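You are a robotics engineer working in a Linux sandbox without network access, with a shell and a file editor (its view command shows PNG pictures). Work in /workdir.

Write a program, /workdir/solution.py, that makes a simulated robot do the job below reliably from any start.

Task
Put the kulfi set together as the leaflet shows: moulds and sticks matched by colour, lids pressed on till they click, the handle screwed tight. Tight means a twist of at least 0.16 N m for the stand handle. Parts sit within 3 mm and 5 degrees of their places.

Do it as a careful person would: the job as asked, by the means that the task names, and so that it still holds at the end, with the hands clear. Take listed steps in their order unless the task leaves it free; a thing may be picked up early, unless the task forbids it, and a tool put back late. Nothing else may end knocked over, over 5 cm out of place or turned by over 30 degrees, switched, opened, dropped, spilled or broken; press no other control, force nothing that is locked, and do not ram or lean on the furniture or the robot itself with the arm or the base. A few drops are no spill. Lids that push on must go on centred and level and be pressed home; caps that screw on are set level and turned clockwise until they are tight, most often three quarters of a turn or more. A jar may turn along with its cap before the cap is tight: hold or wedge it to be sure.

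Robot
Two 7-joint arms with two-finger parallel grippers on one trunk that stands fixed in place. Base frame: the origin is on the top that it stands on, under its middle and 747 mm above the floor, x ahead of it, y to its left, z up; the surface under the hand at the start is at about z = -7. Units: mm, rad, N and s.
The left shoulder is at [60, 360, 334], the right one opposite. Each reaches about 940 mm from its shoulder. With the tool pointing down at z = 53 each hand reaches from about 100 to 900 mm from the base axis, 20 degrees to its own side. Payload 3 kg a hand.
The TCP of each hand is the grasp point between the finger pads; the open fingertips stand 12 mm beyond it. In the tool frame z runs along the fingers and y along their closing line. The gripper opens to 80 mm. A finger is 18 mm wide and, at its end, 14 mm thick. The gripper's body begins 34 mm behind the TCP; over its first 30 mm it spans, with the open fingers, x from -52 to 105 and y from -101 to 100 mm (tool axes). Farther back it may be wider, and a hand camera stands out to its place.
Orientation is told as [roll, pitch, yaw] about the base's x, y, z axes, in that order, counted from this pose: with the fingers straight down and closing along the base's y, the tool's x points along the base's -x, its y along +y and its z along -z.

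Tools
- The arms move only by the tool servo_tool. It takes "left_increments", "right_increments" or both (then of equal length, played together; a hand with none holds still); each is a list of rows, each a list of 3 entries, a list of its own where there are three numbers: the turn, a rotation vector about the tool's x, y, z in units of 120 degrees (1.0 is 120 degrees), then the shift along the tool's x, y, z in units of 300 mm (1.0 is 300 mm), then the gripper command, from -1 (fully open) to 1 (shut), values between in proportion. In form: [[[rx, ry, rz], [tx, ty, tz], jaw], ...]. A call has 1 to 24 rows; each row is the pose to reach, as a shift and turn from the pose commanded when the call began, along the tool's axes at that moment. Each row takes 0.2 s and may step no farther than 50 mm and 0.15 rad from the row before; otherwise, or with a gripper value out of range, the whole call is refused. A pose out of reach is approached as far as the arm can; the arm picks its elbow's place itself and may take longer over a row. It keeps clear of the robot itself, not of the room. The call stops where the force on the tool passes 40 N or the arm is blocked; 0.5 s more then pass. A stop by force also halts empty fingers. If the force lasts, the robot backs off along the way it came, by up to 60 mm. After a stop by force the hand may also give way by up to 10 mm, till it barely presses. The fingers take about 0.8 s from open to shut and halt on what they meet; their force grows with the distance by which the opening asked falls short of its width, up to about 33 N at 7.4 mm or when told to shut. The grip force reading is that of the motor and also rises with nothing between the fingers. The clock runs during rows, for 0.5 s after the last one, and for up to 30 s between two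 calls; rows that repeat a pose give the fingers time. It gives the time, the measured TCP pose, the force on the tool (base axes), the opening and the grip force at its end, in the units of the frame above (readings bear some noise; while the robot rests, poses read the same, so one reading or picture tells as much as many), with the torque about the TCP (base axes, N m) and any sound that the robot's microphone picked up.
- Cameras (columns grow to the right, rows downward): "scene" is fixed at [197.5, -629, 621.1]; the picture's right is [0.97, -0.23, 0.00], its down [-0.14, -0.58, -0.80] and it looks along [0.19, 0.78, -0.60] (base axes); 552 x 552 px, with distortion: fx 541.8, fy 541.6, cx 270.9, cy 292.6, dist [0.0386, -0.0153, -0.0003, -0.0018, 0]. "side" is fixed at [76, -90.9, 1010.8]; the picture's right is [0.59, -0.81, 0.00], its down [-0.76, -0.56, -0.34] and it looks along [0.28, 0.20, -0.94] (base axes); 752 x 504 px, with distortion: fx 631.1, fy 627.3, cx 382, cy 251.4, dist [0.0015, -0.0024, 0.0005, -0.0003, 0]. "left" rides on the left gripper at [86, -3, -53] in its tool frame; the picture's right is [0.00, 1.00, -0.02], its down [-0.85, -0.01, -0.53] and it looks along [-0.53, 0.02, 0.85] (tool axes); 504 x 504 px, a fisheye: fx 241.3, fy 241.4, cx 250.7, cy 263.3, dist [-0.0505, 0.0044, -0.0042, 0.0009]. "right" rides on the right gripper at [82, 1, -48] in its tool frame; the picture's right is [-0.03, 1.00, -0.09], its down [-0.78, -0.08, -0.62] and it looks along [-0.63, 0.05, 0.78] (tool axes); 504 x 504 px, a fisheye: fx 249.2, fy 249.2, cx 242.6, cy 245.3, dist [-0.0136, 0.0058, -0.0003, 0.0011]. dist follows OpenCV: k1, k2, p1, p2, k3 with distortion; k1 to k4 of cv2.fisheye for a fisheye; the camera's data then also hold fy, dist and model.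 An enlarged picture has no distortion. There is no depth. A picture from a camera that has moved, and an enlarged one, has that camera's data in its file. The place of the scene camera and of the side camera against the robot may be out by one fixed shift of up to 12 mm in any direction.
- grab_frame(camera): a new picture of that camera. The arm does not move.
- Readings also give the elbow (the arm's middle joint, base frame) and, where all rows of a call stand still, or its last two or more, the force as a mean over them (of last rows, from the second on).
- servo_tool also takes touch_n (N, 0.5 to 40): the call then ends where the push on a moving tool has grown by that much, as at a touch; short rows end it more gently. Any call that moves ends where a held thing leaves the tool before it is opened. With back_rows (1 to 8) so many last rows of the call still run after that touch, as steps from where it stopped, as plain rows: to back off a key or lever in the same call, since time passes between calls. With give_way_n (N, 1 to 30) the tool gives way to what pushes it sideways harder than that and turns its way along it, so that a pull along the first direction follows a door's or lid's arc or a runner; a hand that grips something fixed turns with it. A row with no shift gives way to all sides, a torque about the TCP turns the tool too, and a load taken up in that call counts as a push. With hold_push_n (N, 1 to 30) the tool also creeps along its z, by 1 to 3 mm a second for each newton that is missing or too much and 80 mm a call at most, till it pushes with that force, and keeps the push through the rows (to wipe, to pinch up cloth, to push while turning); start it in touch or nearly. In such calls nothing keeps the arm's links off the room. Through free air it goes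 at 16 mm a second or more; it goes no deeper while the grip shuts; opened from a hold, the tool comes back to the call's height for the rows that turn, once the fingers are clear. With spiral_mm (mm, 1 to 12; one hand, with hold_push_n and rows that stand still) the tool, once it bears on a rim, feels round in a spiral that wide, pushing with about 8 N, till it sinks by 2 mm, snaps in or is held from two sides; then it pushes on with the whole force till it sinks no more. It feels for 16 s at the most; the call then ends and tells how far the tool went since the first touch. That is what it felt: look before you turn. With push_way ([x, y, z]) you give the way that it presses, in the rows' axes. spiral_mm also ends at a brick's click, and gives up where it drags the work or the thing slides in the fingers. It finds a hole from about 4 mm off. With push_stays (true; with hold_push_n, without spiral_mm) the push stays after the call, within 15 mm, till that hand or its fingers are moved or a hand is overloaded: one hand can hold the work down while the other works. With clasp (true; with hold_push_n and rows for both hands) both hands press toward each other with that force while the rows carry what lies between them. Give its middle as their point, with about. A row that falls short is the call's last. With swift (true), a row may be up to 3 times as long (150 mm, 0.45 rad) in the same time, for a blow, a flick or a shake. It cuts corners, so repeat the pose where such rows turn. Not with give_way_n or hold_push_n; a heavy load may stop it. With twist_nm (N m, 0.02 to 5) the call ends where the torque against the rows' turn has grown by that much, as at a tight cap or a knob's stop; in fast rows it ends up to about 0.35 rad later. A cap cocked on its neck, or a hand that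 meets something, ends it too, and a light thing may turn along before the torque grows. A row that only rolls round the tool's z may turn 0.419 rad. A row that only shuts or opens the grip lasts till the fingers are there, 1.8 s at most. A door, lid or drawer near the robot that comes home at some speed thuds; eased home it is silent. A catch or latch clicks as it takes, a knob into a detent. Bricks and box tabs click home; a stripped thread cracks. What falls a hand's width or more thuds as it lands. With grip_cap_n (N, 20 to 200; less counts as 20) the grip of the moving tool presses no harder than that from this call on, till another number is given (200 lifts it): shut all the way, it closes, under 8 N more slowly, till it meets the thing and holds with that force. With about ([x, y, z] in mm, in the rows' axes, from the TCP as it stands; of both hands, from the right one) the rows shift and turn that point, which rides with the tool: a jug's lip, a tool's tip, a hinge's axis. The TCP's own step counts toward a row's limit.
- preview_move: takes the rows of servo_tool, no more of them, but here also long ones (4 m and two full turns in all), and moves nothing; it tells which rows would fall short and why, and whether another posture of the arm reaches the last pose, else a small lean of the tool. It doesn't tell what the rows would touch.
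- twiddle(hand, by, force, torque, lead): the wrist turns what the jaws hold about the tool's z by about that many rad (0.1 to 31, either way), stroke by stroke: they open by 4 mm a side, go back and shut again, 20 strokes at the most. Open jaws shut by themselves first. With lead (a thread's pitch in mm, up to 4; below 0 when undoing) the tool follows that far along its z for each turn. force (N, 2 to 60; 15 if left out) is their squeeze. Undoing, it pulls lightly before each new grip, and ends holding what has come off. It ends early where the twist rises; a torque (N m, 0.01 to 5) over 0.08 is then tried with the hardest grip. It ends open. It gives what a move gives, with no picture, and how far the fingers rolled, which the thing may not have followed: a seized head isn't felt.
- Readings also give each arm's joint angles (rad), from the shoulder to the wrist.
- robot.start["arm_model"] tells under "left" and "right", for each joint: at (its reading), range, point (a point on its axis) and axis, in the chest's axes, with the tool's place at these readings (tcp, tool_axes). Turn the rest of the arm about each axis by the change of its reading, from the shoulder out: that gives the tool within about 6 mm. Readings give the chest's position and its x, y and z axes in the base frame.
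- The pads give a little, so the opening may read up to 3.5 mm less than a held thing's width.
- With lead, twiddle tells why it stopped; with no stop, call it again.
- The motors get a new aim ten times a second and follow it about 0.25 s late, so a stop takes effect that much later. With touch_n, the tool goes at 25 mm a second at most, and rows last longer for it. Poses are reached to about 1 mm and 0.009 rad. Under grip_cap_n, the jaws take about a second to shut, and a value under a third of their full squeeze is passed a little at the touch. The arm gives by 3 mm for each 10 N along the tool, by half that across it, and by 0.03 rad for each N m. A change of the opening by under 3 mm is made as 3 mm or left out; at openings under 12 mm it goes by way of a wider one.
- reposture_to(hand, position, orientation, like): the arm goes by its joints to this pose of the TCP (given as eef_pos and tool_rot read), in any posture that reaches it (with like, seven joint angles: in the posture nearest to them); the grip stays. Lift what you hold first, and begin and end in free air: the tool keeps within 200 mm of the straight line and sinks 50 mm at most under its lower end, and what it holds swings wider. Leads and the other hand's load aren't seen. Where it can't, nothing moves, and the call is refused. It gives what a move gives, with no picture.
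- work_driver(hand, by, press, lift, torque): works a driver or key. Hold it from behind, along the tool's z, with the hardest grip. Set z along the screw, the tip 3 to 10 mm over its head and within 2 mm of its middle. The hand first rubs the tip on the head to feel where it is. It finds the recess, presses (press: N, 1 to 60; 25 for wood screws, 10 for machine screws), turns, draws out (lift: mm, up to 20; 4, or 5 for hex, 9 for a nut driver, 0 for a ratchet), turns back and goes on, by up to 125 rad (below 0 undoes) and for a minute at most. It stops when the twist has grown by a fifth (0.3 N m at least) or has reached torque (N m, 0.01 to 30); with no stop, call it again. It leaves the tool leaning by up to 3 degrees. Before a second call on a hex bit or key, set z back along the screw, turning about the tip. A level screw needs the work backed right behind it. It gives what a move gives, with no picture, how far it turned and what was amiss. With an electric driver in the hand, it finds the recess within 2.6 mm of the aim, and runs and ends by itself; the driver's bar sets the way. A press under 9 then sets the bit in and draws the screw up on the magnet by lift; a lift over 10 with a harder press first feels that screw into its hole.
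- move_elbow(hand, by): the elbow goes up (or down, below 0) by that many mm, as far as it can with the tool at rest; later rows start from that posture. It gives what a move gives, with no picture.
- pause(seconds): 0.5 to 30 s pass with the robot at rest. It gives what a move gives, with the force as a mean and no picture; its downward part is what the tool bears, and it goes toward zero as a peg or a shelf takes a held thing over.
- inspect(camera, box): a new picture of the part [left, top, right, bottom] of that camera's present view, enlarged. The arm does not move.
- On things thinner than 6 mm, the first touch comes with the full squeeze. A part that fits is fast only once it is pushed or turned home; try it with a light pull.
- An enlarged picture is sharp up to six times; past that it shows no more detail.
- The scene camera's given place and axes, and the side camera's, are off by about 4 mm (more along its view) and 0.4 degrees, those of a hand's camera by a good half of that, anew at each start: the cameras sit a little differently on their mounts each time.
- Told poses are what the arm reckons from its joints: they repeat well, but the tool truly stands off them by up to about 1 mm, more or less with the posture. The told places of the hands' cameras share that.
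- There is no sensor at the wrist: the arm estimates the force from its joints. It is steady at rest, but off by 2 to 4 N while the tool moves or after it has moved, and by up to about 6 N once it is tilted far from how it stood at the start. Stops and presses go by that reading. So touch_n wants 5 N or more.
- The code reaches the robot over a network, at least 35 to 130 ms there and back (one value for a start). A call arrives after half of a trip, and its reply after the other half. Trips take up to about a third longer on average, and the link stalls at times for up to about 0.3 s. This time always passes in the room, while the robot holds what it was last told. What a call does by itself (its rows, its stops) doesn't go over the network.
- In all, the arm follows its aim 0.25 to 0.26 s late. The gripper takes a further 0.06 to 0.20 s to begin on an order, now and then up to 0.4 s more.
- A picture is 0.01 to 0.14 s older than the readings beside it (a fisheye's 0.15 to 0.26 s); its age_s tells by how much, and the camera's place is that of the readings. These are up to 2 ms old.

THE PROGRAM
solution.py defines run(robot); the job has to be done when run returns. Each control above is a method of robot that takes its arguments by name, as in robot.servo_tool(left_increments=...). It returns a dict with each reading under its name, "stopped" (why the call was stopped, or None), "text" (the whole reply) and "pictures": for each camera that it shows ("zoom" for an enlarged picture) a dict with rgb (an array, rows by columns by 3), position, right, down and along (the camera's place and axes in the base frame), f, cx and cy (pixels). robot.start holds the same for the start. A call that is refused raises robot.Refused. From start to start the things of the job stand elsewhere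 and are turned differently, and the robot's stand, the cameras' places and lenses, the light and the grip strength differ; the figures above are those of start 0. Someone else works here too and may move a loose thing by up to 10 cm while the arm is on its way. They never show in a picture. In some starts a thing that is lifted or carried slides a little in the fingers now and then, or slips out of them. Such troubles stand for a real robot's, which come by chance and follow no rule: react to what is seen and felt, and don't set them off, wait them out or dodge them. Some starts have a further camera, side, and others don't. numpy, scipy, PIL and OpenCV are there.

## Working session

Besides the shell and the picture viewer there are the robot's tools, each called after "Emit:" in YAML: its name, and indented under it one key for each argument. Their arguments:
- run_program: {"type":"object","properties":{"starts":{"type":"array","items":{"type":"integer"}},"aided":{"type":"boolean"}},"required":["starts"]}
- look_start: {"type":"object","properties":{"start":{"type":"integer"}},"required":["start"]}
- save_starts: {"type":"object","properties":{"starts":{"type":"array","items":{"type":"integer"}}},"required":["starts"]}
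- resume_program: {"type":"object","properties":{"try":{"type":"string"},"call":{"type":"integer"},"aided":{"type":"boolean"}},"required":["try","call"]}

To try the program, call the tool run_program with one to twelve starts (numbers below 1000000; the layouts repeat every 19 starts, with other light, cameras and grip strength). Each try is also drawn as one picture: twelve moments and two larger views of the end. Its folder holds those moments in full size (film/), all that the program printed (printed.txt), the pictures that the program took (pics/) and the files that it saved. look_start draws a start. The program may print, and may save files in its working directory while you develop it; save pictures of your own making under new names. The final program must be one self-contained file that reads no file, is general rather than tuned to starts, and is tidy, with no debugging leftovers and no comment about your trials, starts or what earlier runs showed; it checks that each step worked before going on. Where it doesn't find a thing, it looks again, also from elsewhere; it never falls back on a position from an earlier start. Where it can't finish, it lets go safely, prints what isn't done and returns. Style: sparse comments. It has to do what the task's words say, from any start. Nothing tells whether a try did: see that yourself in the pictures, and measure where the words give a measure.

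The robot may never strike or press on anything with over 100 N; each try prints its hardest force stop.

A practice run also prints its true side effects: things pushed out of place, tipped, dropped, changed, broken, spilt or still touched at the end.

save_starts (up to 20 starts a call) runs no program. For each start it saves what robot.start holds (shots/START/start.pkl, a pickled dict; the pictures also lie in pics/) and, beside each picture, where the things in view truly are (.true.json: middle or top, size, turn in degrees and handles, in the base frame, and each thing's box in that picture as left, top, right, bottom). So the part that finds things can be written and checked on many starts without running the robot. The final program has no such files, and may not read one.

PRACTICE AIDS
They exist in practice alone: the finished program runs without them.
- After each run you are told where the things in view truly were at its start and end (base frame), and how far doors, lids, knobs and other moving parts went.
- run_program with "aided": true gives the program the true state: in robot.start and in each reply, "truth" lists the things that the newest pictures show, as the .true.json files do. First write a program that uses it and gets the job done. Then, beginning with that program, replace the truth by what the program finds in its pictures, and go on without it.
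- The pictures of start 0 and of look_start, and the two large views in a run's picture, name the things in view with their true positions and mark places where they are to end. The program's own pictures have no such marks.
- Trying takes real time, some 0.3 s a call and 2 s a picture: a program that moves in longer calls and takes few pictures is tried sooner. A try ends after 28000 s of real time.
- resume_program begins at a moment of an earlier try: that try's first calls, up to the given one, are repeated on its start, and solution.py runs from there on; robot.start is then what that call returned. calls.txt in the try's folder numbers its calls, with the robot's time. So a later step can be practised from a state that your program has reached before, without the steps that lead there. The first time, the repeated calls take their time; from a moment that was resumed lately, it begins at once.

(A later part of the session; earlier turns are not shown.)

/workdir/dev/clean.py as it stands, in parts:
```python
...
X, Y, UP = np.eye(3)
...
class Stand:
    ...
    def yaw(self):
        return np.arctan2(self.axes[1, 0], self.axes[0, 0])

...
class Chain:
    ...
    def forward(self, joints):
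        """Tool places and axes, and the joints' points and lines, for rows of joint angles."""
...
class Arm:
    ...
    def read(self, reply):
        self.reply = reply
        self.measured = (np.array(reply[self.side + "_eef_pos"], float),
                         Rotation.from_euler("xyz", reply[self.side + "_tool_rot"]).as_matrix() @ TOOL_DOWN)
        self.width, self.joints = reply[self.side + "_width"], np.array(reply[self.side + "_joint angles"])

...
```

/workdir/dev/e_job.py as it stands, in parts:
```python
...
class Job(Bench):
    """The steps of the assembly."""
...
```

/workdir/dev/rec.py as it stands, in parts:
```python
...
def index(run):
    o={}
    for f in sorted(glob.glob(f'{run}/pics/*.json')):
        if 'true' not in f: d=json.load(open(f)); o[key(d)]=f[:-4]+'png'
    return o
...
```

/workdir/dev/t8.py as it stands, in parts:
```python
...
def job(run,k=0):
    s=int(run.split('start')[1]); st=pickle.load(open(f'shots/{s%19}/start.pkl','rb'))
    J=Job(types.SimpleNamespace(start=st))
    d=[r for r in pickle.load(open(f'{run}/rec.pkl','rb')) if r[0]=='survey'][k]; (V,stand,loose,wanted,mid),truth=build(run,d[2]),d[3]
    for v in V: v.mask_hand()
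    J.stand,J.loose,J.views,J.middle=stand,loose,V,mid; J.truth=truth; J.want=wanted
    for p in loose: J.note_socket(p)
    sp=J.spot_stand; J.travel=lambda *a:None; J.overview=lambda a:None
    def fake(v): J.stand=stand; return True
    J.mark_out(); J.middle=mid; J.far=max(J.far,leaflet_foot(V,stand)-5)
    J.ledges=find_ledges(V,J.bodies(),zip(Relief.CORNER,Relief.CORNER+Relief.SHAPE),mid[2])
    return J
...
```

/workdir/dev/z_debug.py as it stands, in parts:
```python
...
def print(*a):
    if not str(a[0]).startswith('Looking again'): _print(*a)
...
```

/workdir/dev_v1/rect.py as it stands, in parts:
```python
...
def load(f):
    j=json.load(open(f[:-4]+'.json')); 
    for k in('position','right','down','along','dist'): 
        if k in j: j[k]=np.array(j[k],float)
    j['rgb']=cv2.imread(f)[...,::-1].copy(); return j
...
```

View /workdir/my/a.png

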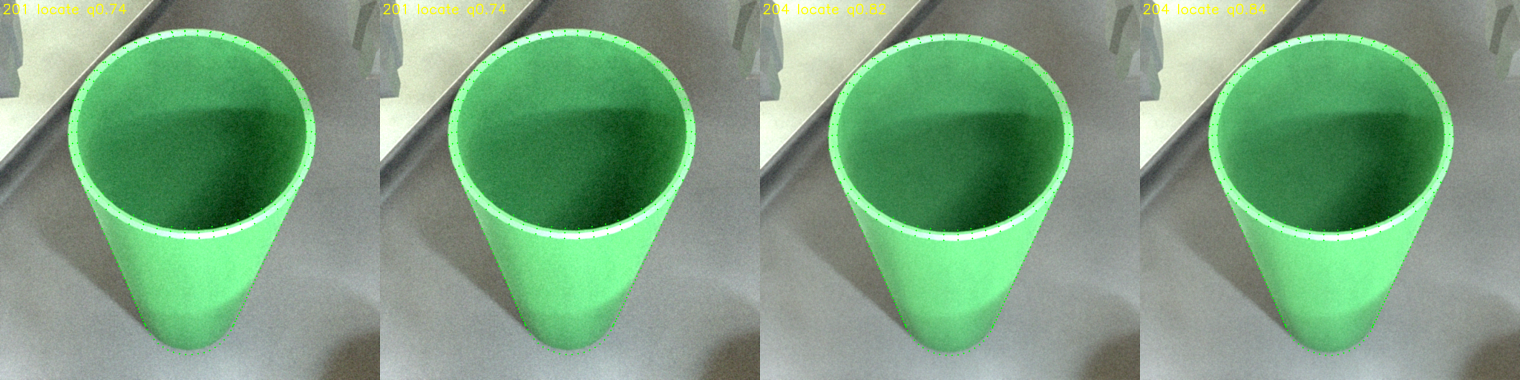

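```bash
cd /workdir; cat > dev/mo.py <<'E'
from rec import *
import re,types,ast
np.set_printoptions(precision=0)
for f in sorted(glob.glob('runs/0[12]*_start*/log.txt')):
    last=-9
    for l in open(f):
        if 'meet the other' not in l or ']' not in l[-3:]: continue
        n=int(l[1:].split()[0])
        if n-last<3: last=n; continue
        last=n
        try: H=ast.literal_eval(l[l.index("['"):])
        except Exception: continue
        if len(H)<5: continue
        s=int(f.split('start')[1].split('/')[0]); J=Job(types.SimpleNamespace(start=pickle.load(open(f'shots/{s%19}/start.pkl','rb'))))
        k=0 if H[0].startswith('left') else 1; a=J.arms[k]
        p,R,P,L=a.chain.forward(np.array([H[-4+k]])); p2,R2,P2,_=a.other.chain.forward(np.array([H[-3-k]]))
        pts=np.array([p[0]+R[0]@q for q in (0*UP,-207*UP,a.eye,100*Y-80*UP,-100*Y-80*UP)])
        seg=lambda a,b:np.linalg.norm(pts[:,None]-np.linspace(a,b,30),axis=2).min(1)
        print(f[5:17],n,re.search(r'row \d+',l).group(0),p[0],'shoulder xy',np.linalg.norm((pts-P2[0,0])[:,:2],axis=1),'upper',seg(P2[0,1],P2[0,3]),'fore',seg(P2[0,3],P2[0,5]),'wrist',np.linalg.norm((P[0,5]-P2[0,0])[:2]).round())
E
OMP_NUM_THREADS=1 python3 dev/mo.py
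```

```text
012_start12/ 252 row 21 [ 420. -154.  191.] shoulder xy [414. 431. 406. 518. 323.] upper [438. 425. 413. 522. 329.] fore [367. 189. 351. 341. 275.] wrist 433.0
012_start17/ 366 row 13 [357. 147. 236.] shoulder xy [366. 443. 340. 322. 474.] upper [379. 435. 340. 324. 475.] fore [343. 178. 299. 238. 335.] wrist 443.0
012_start5/l 692 row 15 [ 454. -158.  292.] shoulder xy [443. 439. 385. 519. 374.] upper [445. 425. 383. 515. 370.] fore [280. 177. 275. 305. 163.] wrist 442.0
017_start4/l 677 row 22 [146. 162. 189.] shoulder xy [216. 266. 269. 143. 327.] upper [260. 270. 281. 149. 342.] fore [506. 391. 495. 383. 533.] wrist 307.0
017_start4/l 729 row 22 [149. 163. 190.] shoulder xy [216. 266. 268. 143. 328.] upper [260. 270. 280. 149. 342.] fore [505. 390. 495. 383. 533.] wrist 305.0
017_start4/l 821 row 22 [148. 165. 188.] shoulder xy [215. 264. 269. 144. 325.] upper [259. 267. 282. 149. 340.] fore [501. 382. 493. 380. 526.] wrist 304.0
017_start4/l 1128 row 22 [144. 164. 191.] shoulder xy [213. 265. 271. 145. 323.] upper [257. 269. 284. 150. 338.] fore [500. 384. 493. 379. 525.] wrist 311.0
017_start4/l 1180 row 22 [147. 162. 190.] shoulder xy [216. 268. 269. 144. 328.] upper [260. 271. 281. 149. 343.] fore [503. 389. 493. 381. 531.] wrist 310.0
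017_start4/l 1232 row 22 [147. 164. 186.] shoulder xy [214. 264. 269. 143. 325.] upper [261. 267. 283. 150. 341.] fore [505. 386. 496. 384. 530.] wrist 304.0
017_start4/l 1324 row 22 [145. 165. 189.] shoulder xy [213. 263. 269. 143. 323.] upper [258. 266. 282. 148. 339.] fore [500. 379. 490. 379. 523.] wrist 306.0
017_start4/l 1376 row 22 [146. 164. 187.] shoulder xy [214. 263. 269. 143. 325.] upper [260. 265. 282. 149. 340.] fore [502. 380. 492. 381. 525.] wrist 303.0
017_start4/l 1468 row 22 [146. 165. 187.] shoulder xy [213. 263. 267. 141. 324.] upper [259. 264. 281. 148. 340.] fore [499. 375. 487. 378. 521.] wrist 304.0
017_start4/l 1560 row 22 [146. 166. 187.] shoulder xy [213. 263. 264. 140. 324.] upper [258. 263. 278. 146. 340.] fore [496. 370. 480. 373. 518.] wrist 304.0
017_start4/l 1653 row 1 [144. 165. 188.] shoulder xy [213. 266. 259. 138. 327.] upper [258. 265. 271. 144. 342.] fore [492. 368. 470. 368. 517.] wrist 308.0
017_start4/l 1746 row 2 [141. 168. 186.] shoulder xy [209. 264. 253. 134. 324.] upper [256. 262. 266. 141. 340.] fore [491. 364. 465. 366. 514.] wrist 306.0
017_start4/l 2023 row 2 [142. 165. 186.] shoulder xy [211. 265. 250. 135. 327.] upper [258. 263. 263. 142. 342.] fore [492. 364. 462. 366. 515.] wrist 307.0
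017_start4/l 2103 row 16 [194. 196. 209.] shoulder xy [212. 232. 284. 300. 163.] upper [246. 228. 297. 303. 169.] fore [454. 303. 441. 452. 335.] wrist 286.0
017_start4/l 2116 row 2 [137. 169. 186.] shoulder xy [206. 261. 246. 130. 322.] upper [253. 257. 258. 138. 337.] fore [487. 356. 455. 362. 508.] wrist 305.0
018_start109 252 row 22 [251. 240. 248.] shoulder xy [226. 209. 259. 124. 317.] upper [241. 227. 261. 125. 317.] fore [417. 266. 427. 330. 393.] wrist 245.0
019_start114 327 row 9 [260. 224. 252.] shoulder xy [242. 218. 293. 164. 318.] upper [256. 223. 293. 164. 318.] fore [415. 248. 419. 339. 367.] wrist 256.0
019_start117 905 row 9 [ 242. -215.  228.] shoulder xy [232. 232. 292. 322. 155.] upper [255. 229. 296. 323. 157.] fore [373. 218. 389. 309. 319.] wrist 285.0
020_start124 158 row 7 [220. 212. 271.] shoulder xy [218. 269. 204. 325. 159.] upper [227. 291. 205. 325. 159.] fore [445. 391. 357. 478. 369.] wrist 329.0
020_start124 225 row 3 [239. 201. 275.] shoulder xy [240. 284. 240. 350. 164.] upper [247. 294. 241. 350. 165.] fore [438. 368. 359. 478. 345.] wrist 343.0
020_start124 288 row 5 [231. 207. 272.] shoulder xy [229. 276. 219. 337. 162.] upper [237. 271. 219. 336. 161.] fore [418. 331. 330. 442. 336.] wrist 337.0
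020_start124 355 row 6 [220. 212. 272.] shoulder xy [218. 269. 204. 325. 159.] upper [227. 291. 205. 325. 159.] fore [443. 390. 356. 477. 367.] wrist 331.0
020_start124 418 row 5 [240. 204. 273.] shoulder xy [238. 283. 233. 347. 167.] upper [246. 294. 234. 347. 167.] fore [437. 369. 354. 473. 351.] wrist 341.0
021_start134 65 row 11 [272. 201. 229.] shoulder xy [265. 213. 287. 338. 156.] upper [285. 219. 289. 338. 163.] fore [465. 313. 399. 469. 355.] wrist 289.0
021_start139 465 row 10 [270.   1. 240.] shoulder xy [416. 223. 387. 377. 332.] upper [426. 226. 388. 383. 340.] fore [508. 377. 433. 511. 398.] wrist 256.0
025_start124 118 row 8 [214. 216. 256.] shoulder xy [211. 263. 194. 317. 155.] upper [225. 281. 194. 317. 155.] fore [446. 389. 353. 471. 376.] wrist 331.0
027_start160 335 row 22 [258. 256. 274.] shoulder xy [224. 210. 254. 122. 316.] upper [232. 230. 254. 122. 317.] fore [386. 243. 399. 300. 366.] wrist 241.0
027_start162 77 row 11 [309. 237. 174.] shoulder xy [278. 238. 323. 189. 346.] upper [321. 240. 332. 206. 358.] fore [492. 301. 476. 412. 431.] wrist 265.0
027_start163 596 row 4 [ 254. -254.  278.] shoulder xy [221. 247. 288. 315. 164.] upper [228. 246. 289. 315. 162.] fore [313. 202. 345. 244. 280.] wrist 290.0
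```

```bash
cd /workdir; grep -h "twiddle" runs/0[12]*/log.txt | sed 's/.*twiddle//; s/\[.*//' | sort | uniq -c; cat > dev/tw.py <<'E'
import glob,re
o=[]
for f in sorted(glob.glob('runs/0[12]*_start*/log.txt')):
    L=open(f).read().split('\n'); tot=0
    dia=[re.search(r'dia([\d.]+)',l).group(1) for l in L if 'CALIB' in l]
    for i,l in enumerate(L):
        if 'twiddle' in l:
            tot+=float(re.search(r'rolled: ([-\d.]+)',l).group(1))
            if 'torque' in l:
                m=re.search(r'yaw([-\d.]+)',L[i+1]); o.append((float(m.group(1)) if m else 99,f[5:-8].replace('start',''),dia[0] if dia else '',round(tot,1))); tot=0
o.sort(); print(len(o)); print(o[:14]); print(o[-5:]); print(sorted(x[3] for x in o))
E
python3 dev/tw.py
```

```text
    117   
     18  None 
     83  the twist at the wrist rose to the torque asked for 
83
[(-7.4, '018_109', '172.6', 26.9), (-7.1, '012_12', '172.0', 26.0), (-6.0, '024_147', '173.0', 26.9), (-5.4, '017_8', '190.7', 26.9), (-5.1, '026_156', '180.9', 29.7), (-4.8, '020_123', '188.7', 29.8), (-4.6, '017_12', '171.9', 26.0), (-4.6, '027_160', '191.0', 25.1), (-4.2, '020_126', '172.4', 25.9), (-4.2, '024_145', '171.7', 25.9), (-4.2, '026_157', '175.7', 20.7), (-4.0, '020_128', '173.1', 31.1), (-3.9, '021_137', '181.3', 29.8), (-3.7, '019_118', '180.8', 29.8)]
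[(0.0, '024_141', '191.1', 25.1), (0.0, '024_146', '196.7', 27.1), (-0.0, '027_168', '182.9', 26.0), (0.1, '018_101', '195.9', 27.8), (0.1, '019_121', '192.9', 25.1)]
[20.4, 20.4, 20.4, 20.4, 20.6, 20.6, 20.6, 20.6, 20.6, 20.7, 20.7, 20.8, 21.0, 21.1, 21.1, 21.1, 21.4, 21.5, 21.5, 22.0, 22.1, 22.2, 22.2, 22.2, 22.2, 22.2, 23.3, 23.4, 23.7, 23.7, 23.7, 24.0, 24.1, 25.1, 25.1, 25.1, 25.1, 25.3, 25.9, 25.9, 25.9, 25.9, 26.0, 26.0, 26.0, 26.0, 26.0, 26.0, 26.2, 26.2, 26.2, 26.3, 26.4, 26.4, 26.9, 26.9, 26.9, 27.0, 27.1, 27.1, 27.1, 27.1, 27.1, 27.1, 27.1, 27.6, 27.8, 27.8, 27.8, 27.8, 29.1, 29.3, 29.6, 29.7, 29.7, 29.8, 29.8, 29.8, 29.8, 29.8, 29.8, 29.8, 31.1]
```

```bash
cd /workdir; cat > dev/tw2.py <<'E'
import glob,pickle,collections,re
D=collections.defaultdict(list)
for f in sorted(glob.glob('runs/019*/rec.pkl')+glob.glob('runs/02[01467]*/rec.pkl')):
    s=int(f.split('start')[1].split('/')[0]); R=pickle.load(open(f,'rb'))
    L=open(f[:-7]+'log.txt').read().split('\n'); y=[re.search(r'yaw([-\d.]+)',L[i+1]).group(1) for i,l in enumerate(L) if 'torque asked' in l]
    for t,w,d,truth in R[::-1]:
        T={x['name']:x for x in truth or []}
        if 'stand handle' in T and 'kulfi stand' in T and y:
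            h,k=T['stand handle'],T['kulfi stand']; key=[q for q in h if 'turn' in q or 'yaw' in q][0]
            D[s%19].append(f"{(h[key]-k[key])%360:.0f}({y[0]})"); break
print(h)
for k in sorted(D): print(k,*D[k])
E
python3 dev/tw2.py
```

```text
{'name': 'stand handle', 'centre': [304.0, -118.0, 110.0], 'size': [33.0, 33.0, 91.0], 'yaw': -79.0, 'tilt': 0, 'foot_top_z': [64.0, 155.0]}
0 316(-0.7) 313(-1.7)
1 65(-0.3) 56(-0.7) 24(-0.3)
2 126(-0.3) 131(-0.5) 126(-0.1)
3 125(-2.2) 323(-0.8) 325(-0.7)
4 180(-3.7) 180(-3.9) 177(-5.1)
5 186(-0.3) 185(-1.4) 186(-4.2)
6 223(0.0) 223(-0.0) 224(-0.2)
7 308(0.1) 262(-2.5) 195(-1.9)
8 208(-0.3) 204(0.0) 203(-4.6)
9 39(-4.8) 38(-1.5) 38(-1.8)
10 0(-0.0) 1(-0.2) 1(-0.1)
11 25(-1.4) 25(-0.6) 28(-0.1)
12 289(-4.2) 289(-4.2) 287(-2.4)
13 30(-0.1) 31(0.0) 30(-0.2)
14 273(-4.0) 144(-6.0) 143(-3.4)
15 357(-1.1) 98(-1.0) 154(-0.8)
16 200(-1.4) 198(-2.3) 197(-0.7) 198(-0.0)
17 350(-3.4) 349(-3.4) 348(-1.4) 207(-1.0)
18 21(-1.4) 26(-0.4) 20(-0.9)
```

```bash
cd /workdir && cat dev/build.sh && dev/build.sh && wc -l solution.py && awk 'length>120{print FILENAME": "FNR": "length}' dev/a_geom.py dev/b_vision.py dev/c_arm.py dev/d_plan.py dev/e_job.py
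```

```text
#!/bin/bash
# build.sh [dbg [most_troubles]]
cd /workdir
cat dev/a_geom.py dev/b_vision.py dev/c_arm.py dev/d_plan.py dev/e_job.py > dev/clean.py
cp dev/clean.py solution.py
if [ "$1" = dbg ]; then sed "s/_MOST$/${2:-4}/;s/_ODDS/$3/" dev/z_debug.py >> solution.py; fi
python -m pyflakes dev/clean.py 2>/dev/null; python -c "import ast;ast.parse(open('solution.py').read())" && wc -l dev/clean.py
2002 dev/clean.py
2002 solution.py
dev/a_geom.py: 173: 125
dev/b_vision.py: 157: 129
dev/b_vision.py: 250: 121
dev/b_vision.py: 308: 122
dev/b_vision.py: 407: 125
dev/b_vision.py: 429: 122
dev/c_arm.py: 148: 124
dev/e_job.py: 141: 122
dev/e_job.py: 172: 121
dev/e_job.py: 359: 121
dev/e_job.py: 446: 121
```

```bash
cd /workdir && awk 'length>120{print FILENAME": "FNR": "$0}' dev/a_geom.py dev/b_vision.py dev/c_arm.py dev/d_plan.py dev/e_job.py; cat dev/a_geom.py
```

```text
dev/a_geom.py: 173:         curves = [circle(self.foot + self.axis * z, self.axis, r, int(np.clip(3 * r, 12 if 0 < z < self.height else 48, 56)))
dev/b_vision.py: 157:         return np.mean([match[rows].sum() / (rows.sum() + 1) for rows in (level < 0.01, level < 0.5, level > 0.5, level > 0.99)])
dev/b_vision.py: 250:         return np.pad(cv2.filter2D(image, -1, (inside / inside.sum() - outside / outside.sum()).astype(np.float32)), pad)
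dev/b_vision.py: 308:             fill = cv2.morphologyEx(fill * (contrast > around + 0.5), cv2.MORPH_CLOSE, np.ones((int(7 / pixel) | 1,) * 2))
dev/b_vision.py: 407:         return [((max(score, *self.score((part.foot + self.middle * part.axis)[None], part.axis[None])) + quality) / 2, part)
dev/b_vision.py: 429:             options = [(score - 0.15 * sum(map(part.resembles, mistakes)), part, group) for score, part, group in options]
dev/c_arm.py: 148:                 gaps = [np.linalg.norm(place - self.place) + 100 * np.linalg.norm(axes - self.axes) for place, axes in path]
dev/e_job.py: 141:         counts = Counter((kind, self.stand.seat(kind, ring).colour) for kind in ORDER for ring in self.stand.vacant(kind))
dev/e_job.py: 172:         self.ledges = find_ledges(views, self.bodies(), zip(Relief.CORNER, Relief.CORNER + Relief.SHAPE), self.middle[2])
dev/e_job.py: 359:         free = cv2.circle(1 - self.ledges.astype(np.uint8), np.rint(foot[:2] - relief.CORNER)[::-1].astype(int).tolist(),
dev/e_job.py: 446:         if part.kind in ("handle", "lid") and grip.final and np.hypot(*rest[:2]) < 4 and -rest[2] < self.depth(part) - 3:
"""Assembles the kulfi set in the leaflet's order: handle, moulds, lids, sticks.

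The hand cameras find the parts by colour and refine them by fitting their outlines.
Lengths are in mm. Part sizes are those of a stand 178 mm wide; the set's scale is measured.
"""
import copy
from collections import Counter, namedtuple
from contextlib import suppress
from functools import lru_cache
from itertools import product
from operator import itemgetter

import cv2
import numpy as np
from scipy.optimize import least_squares
from scipy.spatial.transform import Rotation

X, Y, UP = np.eye(3)
TOOL_DOWN = np.diag([-1.0, 1.0, -1.0])
RING_COLOURS = ("pink", "yellow", "green")
ORDER = ("handle", "mould", "lid", "stick")
HOSTS = {"lid": "mould", "stick": "lid"}

# Outer profiles as (radius, height), and further circles that show on a part.
PROFILES = {
    "handle": [(10.5, 0), (10.6, 14.9), (6.7, 22.0), (6.7, 61.2), (16.4, 70.7), (16.6, 87.8), (14.3, 91.8)],
    "mould": [(13.5, 0), (21.25, 81.65), (20.55, 82.2)],
    "lid": [(24.05, 0), (24.05, 10.45), (22.85, 11.65), (7.2, 11.9), (7.2, 16.9), (6.7, 17.4)],
    "stick": [(1.5, 0), (2.9, 2.7), (2.9, 75.3), (7.7, 75.35), (7.7, 78.3), (6.0, 80.3), (6.6, 109), (4.8, 114)],
    "socket": [(7.0, 0), (7.0, 33)],
    "post": [(7.8, 0), (7.8, 71.5), (3.8, 71.55), (3.8, 84)],
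    "plate": [(89, 0), (89, 50.5)],
    "unknown": [(900, 0), (900, 135)],
}
CIRCLES = {"mould": [(19.7, 82.2), (11.8, 0)], "lid": [(4.95, 17.4), (3.45, 15.9), (21.9, 0)]}
MOULD_FLOOR, LID_HOLE = (10.6, 1.5), (3.9, 10.0)
BORES = {"lid": 4.95}
RING_PITCH, RING_OUTER, RING_INNER, PLATE_HEIGHT = 61.5, 25.3, 18.5, 50.5
# Height of a part's foot above the table when it is home, and when it starts to go in.
SEAT_HEIGHT = {"handle": 71.5, "mould": 6.5, "lid": 80.6, "stick": 23.0}
ENTRY_HEIGHT = {"handle": 84.0, "mould": 50.5, "lid": 89.3, "stick": 98.0}
TRAY_FLOOR, TRAY_RIM = 4.0, 14.0
THREAD_LEAD, TIGHT_TORQUE = 1.25, 0.28
FINGERTIP, PAD_MIDDLE, PAD_HALF_WIDTH, PAD_GIVE = 12.0, 3.3, 9.0, 1.8
GRIPPER_IN_PICTURE = np.s_[470:495, 200:300]


class Trouble(Exception):
    """A step did not work; the scene has to be looked at again."""


def unit(v):
    return v / np.maximum(np.linalg.norm(v, axis=-1, keepdims=True), 1e-9)


def turn(vector):
    return Rotation.from_rotvec(vector).as_matrix()


def rotvec(matrix):
    return Rotation.from_matrix(matrix).as_rotvec()


def swing(a, b):
    """Rotation vector of the shortest turn from direction a to direction b."""
    normal = np.cross(a, b)
    sine = np.linalg.norm(normal)
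    return (normal / sine if sine > 1e-6 else Y) * np.arctan2(sine, a @ b)


def heading(angle):
    return np.stack([np.cos(angle), np.sin(angle), np.zeros_like(angle)], axis=-1)


def eased(count):
    share = np.linspace(0, 1, count + 1)[1:]
    return share ** 2 * (3 - 2 * share)


def tool_axes(yaw, pitch=0.0):
    return turn(UP * yaw) @ turn(Y * pitch) @ TOOL_DOWN


def circle(centre, axis, radius, count):
    """Points on a circle and the tangents there."""
    out = heading(np.linspace(0, 2 * np.pi, count, endpoint=False)) @ turn(swing(UP, axis)).T
    return centre + radius * out, np.cross(axis, out)


def box_points(low, high, spacing):
    """Points on the faces of a box."""
    counts = np.ceil((high - low) / spacing).astype(int) + 1
    points = np.stack(np.meshgrid(*map(np.linspace, low, high, counts)), axis=-1).reshape(-1, 3)
    return points[((points == low) | (points == high)).any(1)]


class Body:
    """A solid of revolution that stands on `foot` along `axis`."""

    def __init__(self, kind, colour, scale, foot, axis=UP):
        self.kind, self.colour, self.scale = kind, colour, scale
        self.foot, self.axis = np.array(foot, float), np.array(axis, float)
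        self.radii, self.levels = scale * np.array(PROFILES[kind], float).T
        self.radius, self.height = self.radii.max(), self.levels[-1]

    def __str__(self):
        return f"{self.colour} {self.kind}"

    @property
    def centre(self):
        return self.foot + self.axis * self.height / 2

    @property
    def top(self):
        return self.foot + self.axis * self.height

    @property
    def upright(self):
        return self.axis[2] > 0.99

    @property
    def tilt(self):
        return np.linalg.norm(swing(UP, self.axis))

    def at(self, foot, axis=UP):
        return Body(self.kind, self.colour, self.scale, foot, axis)

    def laid(self, ground, bearing):
        """The part lying on its side with its middle over `ground`."""
        slope = (self.radius - self.radii[0]) / max(self.levels[self.radii.argmax()], 1)
        along = heading(bearing)
        return self.at(ground + self.radii[0] * UP - along * self.height / 2, unit(along + slope * UP))

    def flat(self):
        """The part after it has fallen onto its lower end."""
        axis = np.copysign(UP, self.axis[2])
        return self.at(np.r_[self.centre[:2], self.hull()[:, 2].min()] + (UP - axis) * self.height / 2, axis)

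    def resembles(self, other):
        return (self.kind == other.kind and np.linalg.norm(self.centre - other.centre) < 9
                and self.axis @ other.axis > 0.94)

    def moved(self, shift, spin, pivot):
        rotation = turn(spin)
        return self.at(pivot + shift + rotation @ (self.foot - pivot), rotation @ self.axis)

    def contains(self, points, grow):
        offset = points - self.foot
        level = offset @ self.axis
        radius = np.sqrt(np.maximum((offset ** 2).sum(-1) - level ** 2, 0))
        return ((level > -grow) & (level < self.height + grow)
                & (radius < np.interp(level, self.levels, self.radii) + grow)
                & (radius >= self.scale * BORES.get(self.kind, 0)))

    def overlaps(self, other):
        return other.contains(np.linspace(self.hull(), self.centre, 5), -2.5).any()

    def covers(self, seat):
        """Whether the part is in the way of one that comes down into the seat."""
        hull = self.hull()
        return ((np.linalg.norm((hull - seat.foot)[:, :2], axis=1) < seat.radii[0]) & (hull[:, 2] > seat.foot[2])).any()

    def hull(self, count=12):
        around = circle(0, self.axis, self.radii[:, None, None], count)[0]
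        return (self.foot + self.levels[:, None, None] * self.axis + around).reshape(-1, 3)

    def solids(self):
        return [self]

    def outline(self, eye):
        """Points, tangents and colour names along the edges that may show from `eye`."""
        rings = list(zip(self.radii, self.levels)) + list(self.scale * np.array(CIRCLES.get(self.kind, [])))
        curves = [circle(self.foot + self.axis * z, self.axis, r, int(np.clip(3 * r, 12 if 0 < z < self.height else 48, 56)))
                  for r, z in rings]
        eye_level = (eye - self.foot) @ self.axis
        if self.kind == "mould" and eye_level > self.height:
            radius, level = self.scale * np.array(MOULD_FLOOR)
            points, tangents = circle(self.foot + self.axis * level, self.axis, radius, 48)
            mouth = points + (eye - points) * (self.height - level) / (eye_level - level)
            seen = np.linalg.norm(mouth - self.top, axis=1) < 0.88 * self.radius
            curves.append((points[seen], tangents[seen]))
        if self.kind == "lid" and eye_level < -0.55 * np.linalg.norm(eye - self.foot):
            radius, level = self.scale * np.array(LID_HOLE)
            curves.append(circle(self.foot + self.axis * level, self.axis, radius, 64))
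        across = eye - self.foot - eye_level * self.axis
        front = unit(across)
        side = np.cross(self.axis, front)
        for r0, z0, r1, z1 in zip(self.radii, self.levels, self.radii[1:], self.levels[1:]):
            cosine = (r0 + (r1 - r0) / (z1 - z0) * (eye_level - z0)) / max(np.linalg.norm(across), 1e-6)
            if z1 - z0 < 3 or abs(cosine) > 0.98:
                continue
            share = np.linspace(0, 1, int((z1 - z0) / 2.5) + 3)[1:-1, None]
            for sign in (-1, 1):
                out = cosine * front + sign * np.sqrt(1 - cosine ** 2) * side
                line = (r1 - r0) * out + (z1 - z0) * self.axis
                points = self.foot + r0 * out + z0 * self.axis + share * line
                curves.append((points, np.tile(unit(line), (len(points), 1))))
        points, tangents = map(np.vstack, zip(*curves))
        return points, tangents, np.full(len(points), self.colour)


class Stand:
    """The stand with the parts that are home in it, kept as (kind, ring)."""

    def __init__(self, foot, yaw, scale, colours):
        self.foot, self.axes = np.array(foot, float), turn(UP * yaw)
        self.scale, self.colours = scale, colours
        self.radius = scale * PROFILES["plate"][0][0]
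        self.fitted = set()

    @property
    def centre(self):
        return self.point(None, PLATE_HEIGHT)

    @property
    def yaw(self):
        return np.arctan2(self.axes[1, 0], self.axes[0, 0])

    def point(self, ring, height):
        offset = 0 if ring is None else RING_PITCH * heading(ring * np.pi / 3)
        return self.foot + self.scale * self.axes @ (offset + height * UP)

    def ring_centres(self):
        return np.array([self.point(ring, PLATE_HEIGHT) for ring in range(6)])

    def seat(self, kind, ring):
        """The part as it is to sit."""
        colour = {"handle": "blue", "lid": "white"}.get(kind) or self.colours[ring]
        return Body(kind, colour, self.scale, self.point(ring, SEAT_HEIGHT[kind]))

    def ring_at(self, part):
        if part.kind != "handle":
            return int(np.linalg.norm(self.ring_centres() - part.foot, axis=1).argmin())

    def vacant(self, kind):
        return [ring for ring in ([None] if kind == "handle" else range(6)) if (kind, ring) not in self.fitted]

    def ready(self, kind):
        """The vacant places that can take such a part now."""
        return [ring for ring in self.vacant(kind) if kind not in HOSTS or (HOSTS[kind], ring) in self.fitted]

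    def moved(self, shift, spin, pivot):
        new = copy.copy(self)
        new.foot, new.axes = pivot + shift + turn(spin) @ (self.foot - pivot), turn(spin) @ self.axes
        return new

    def hull(self):
        return circle(self.centre, UP, self.scale * (RING_PITCH + RING_OUTER), 24)[0]

    def solids(self):
        frame = [Body(kind, "steel", self.scale, self.foot, self.axes[:, 2]) for kind in ("plate", "post")]
        return frame + [self.seat(kind, ring) for kind, ring in sorted(self.fitted)]

    def outline(self, eye):
        count = 32
        curves = [circle(centre, self.axes[:, 2], self.scale * radius, count)
                  for centre in self.ring_centres() for radius in (RING_OUTER, RING_INNER)]
        rings = (*map(np.vstack, zip(*curves)), np.repeat(self.colours, 2 * count))
        lids = [body.outline(eye) for body in self.solids() if body.kind == "lid"]
        return tuple(map(np.concatenate, zip(rings, *lids)))


def hand_boxes(opening):
    """Lower and upper corners of boxes round the pads, fingers and gripper body, in the tool frame."""
    half = opening / 2
    finger = [((-9, half, -7), (9, half + 15, 12)),
              ((-10, half + 9, -12), (10, half + 17, -7)),
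              ((-10, half + 9, -20), (10, half + 21, -12)),
              ((-11, half + 10, -34), (11, half + 26, -20))]
    boxes = []
    for (x0, y0, z0), (x1, y1, z1) in finger:
        boxes += [((x0, y0, z0), (x1, y1, z1)), ((x0, -y1, z0), (x1, -y0, z1))]
    boxes += [((-21, -102, -56), (21, 102, -34)), ((-27, -104, -80), (27, 104, -56)),
              ((-32, -104, -126), (32, 104, -80)), ((-52, -16, -82), (-27, 16, -43))]
    return np.array(boxes, float)
```

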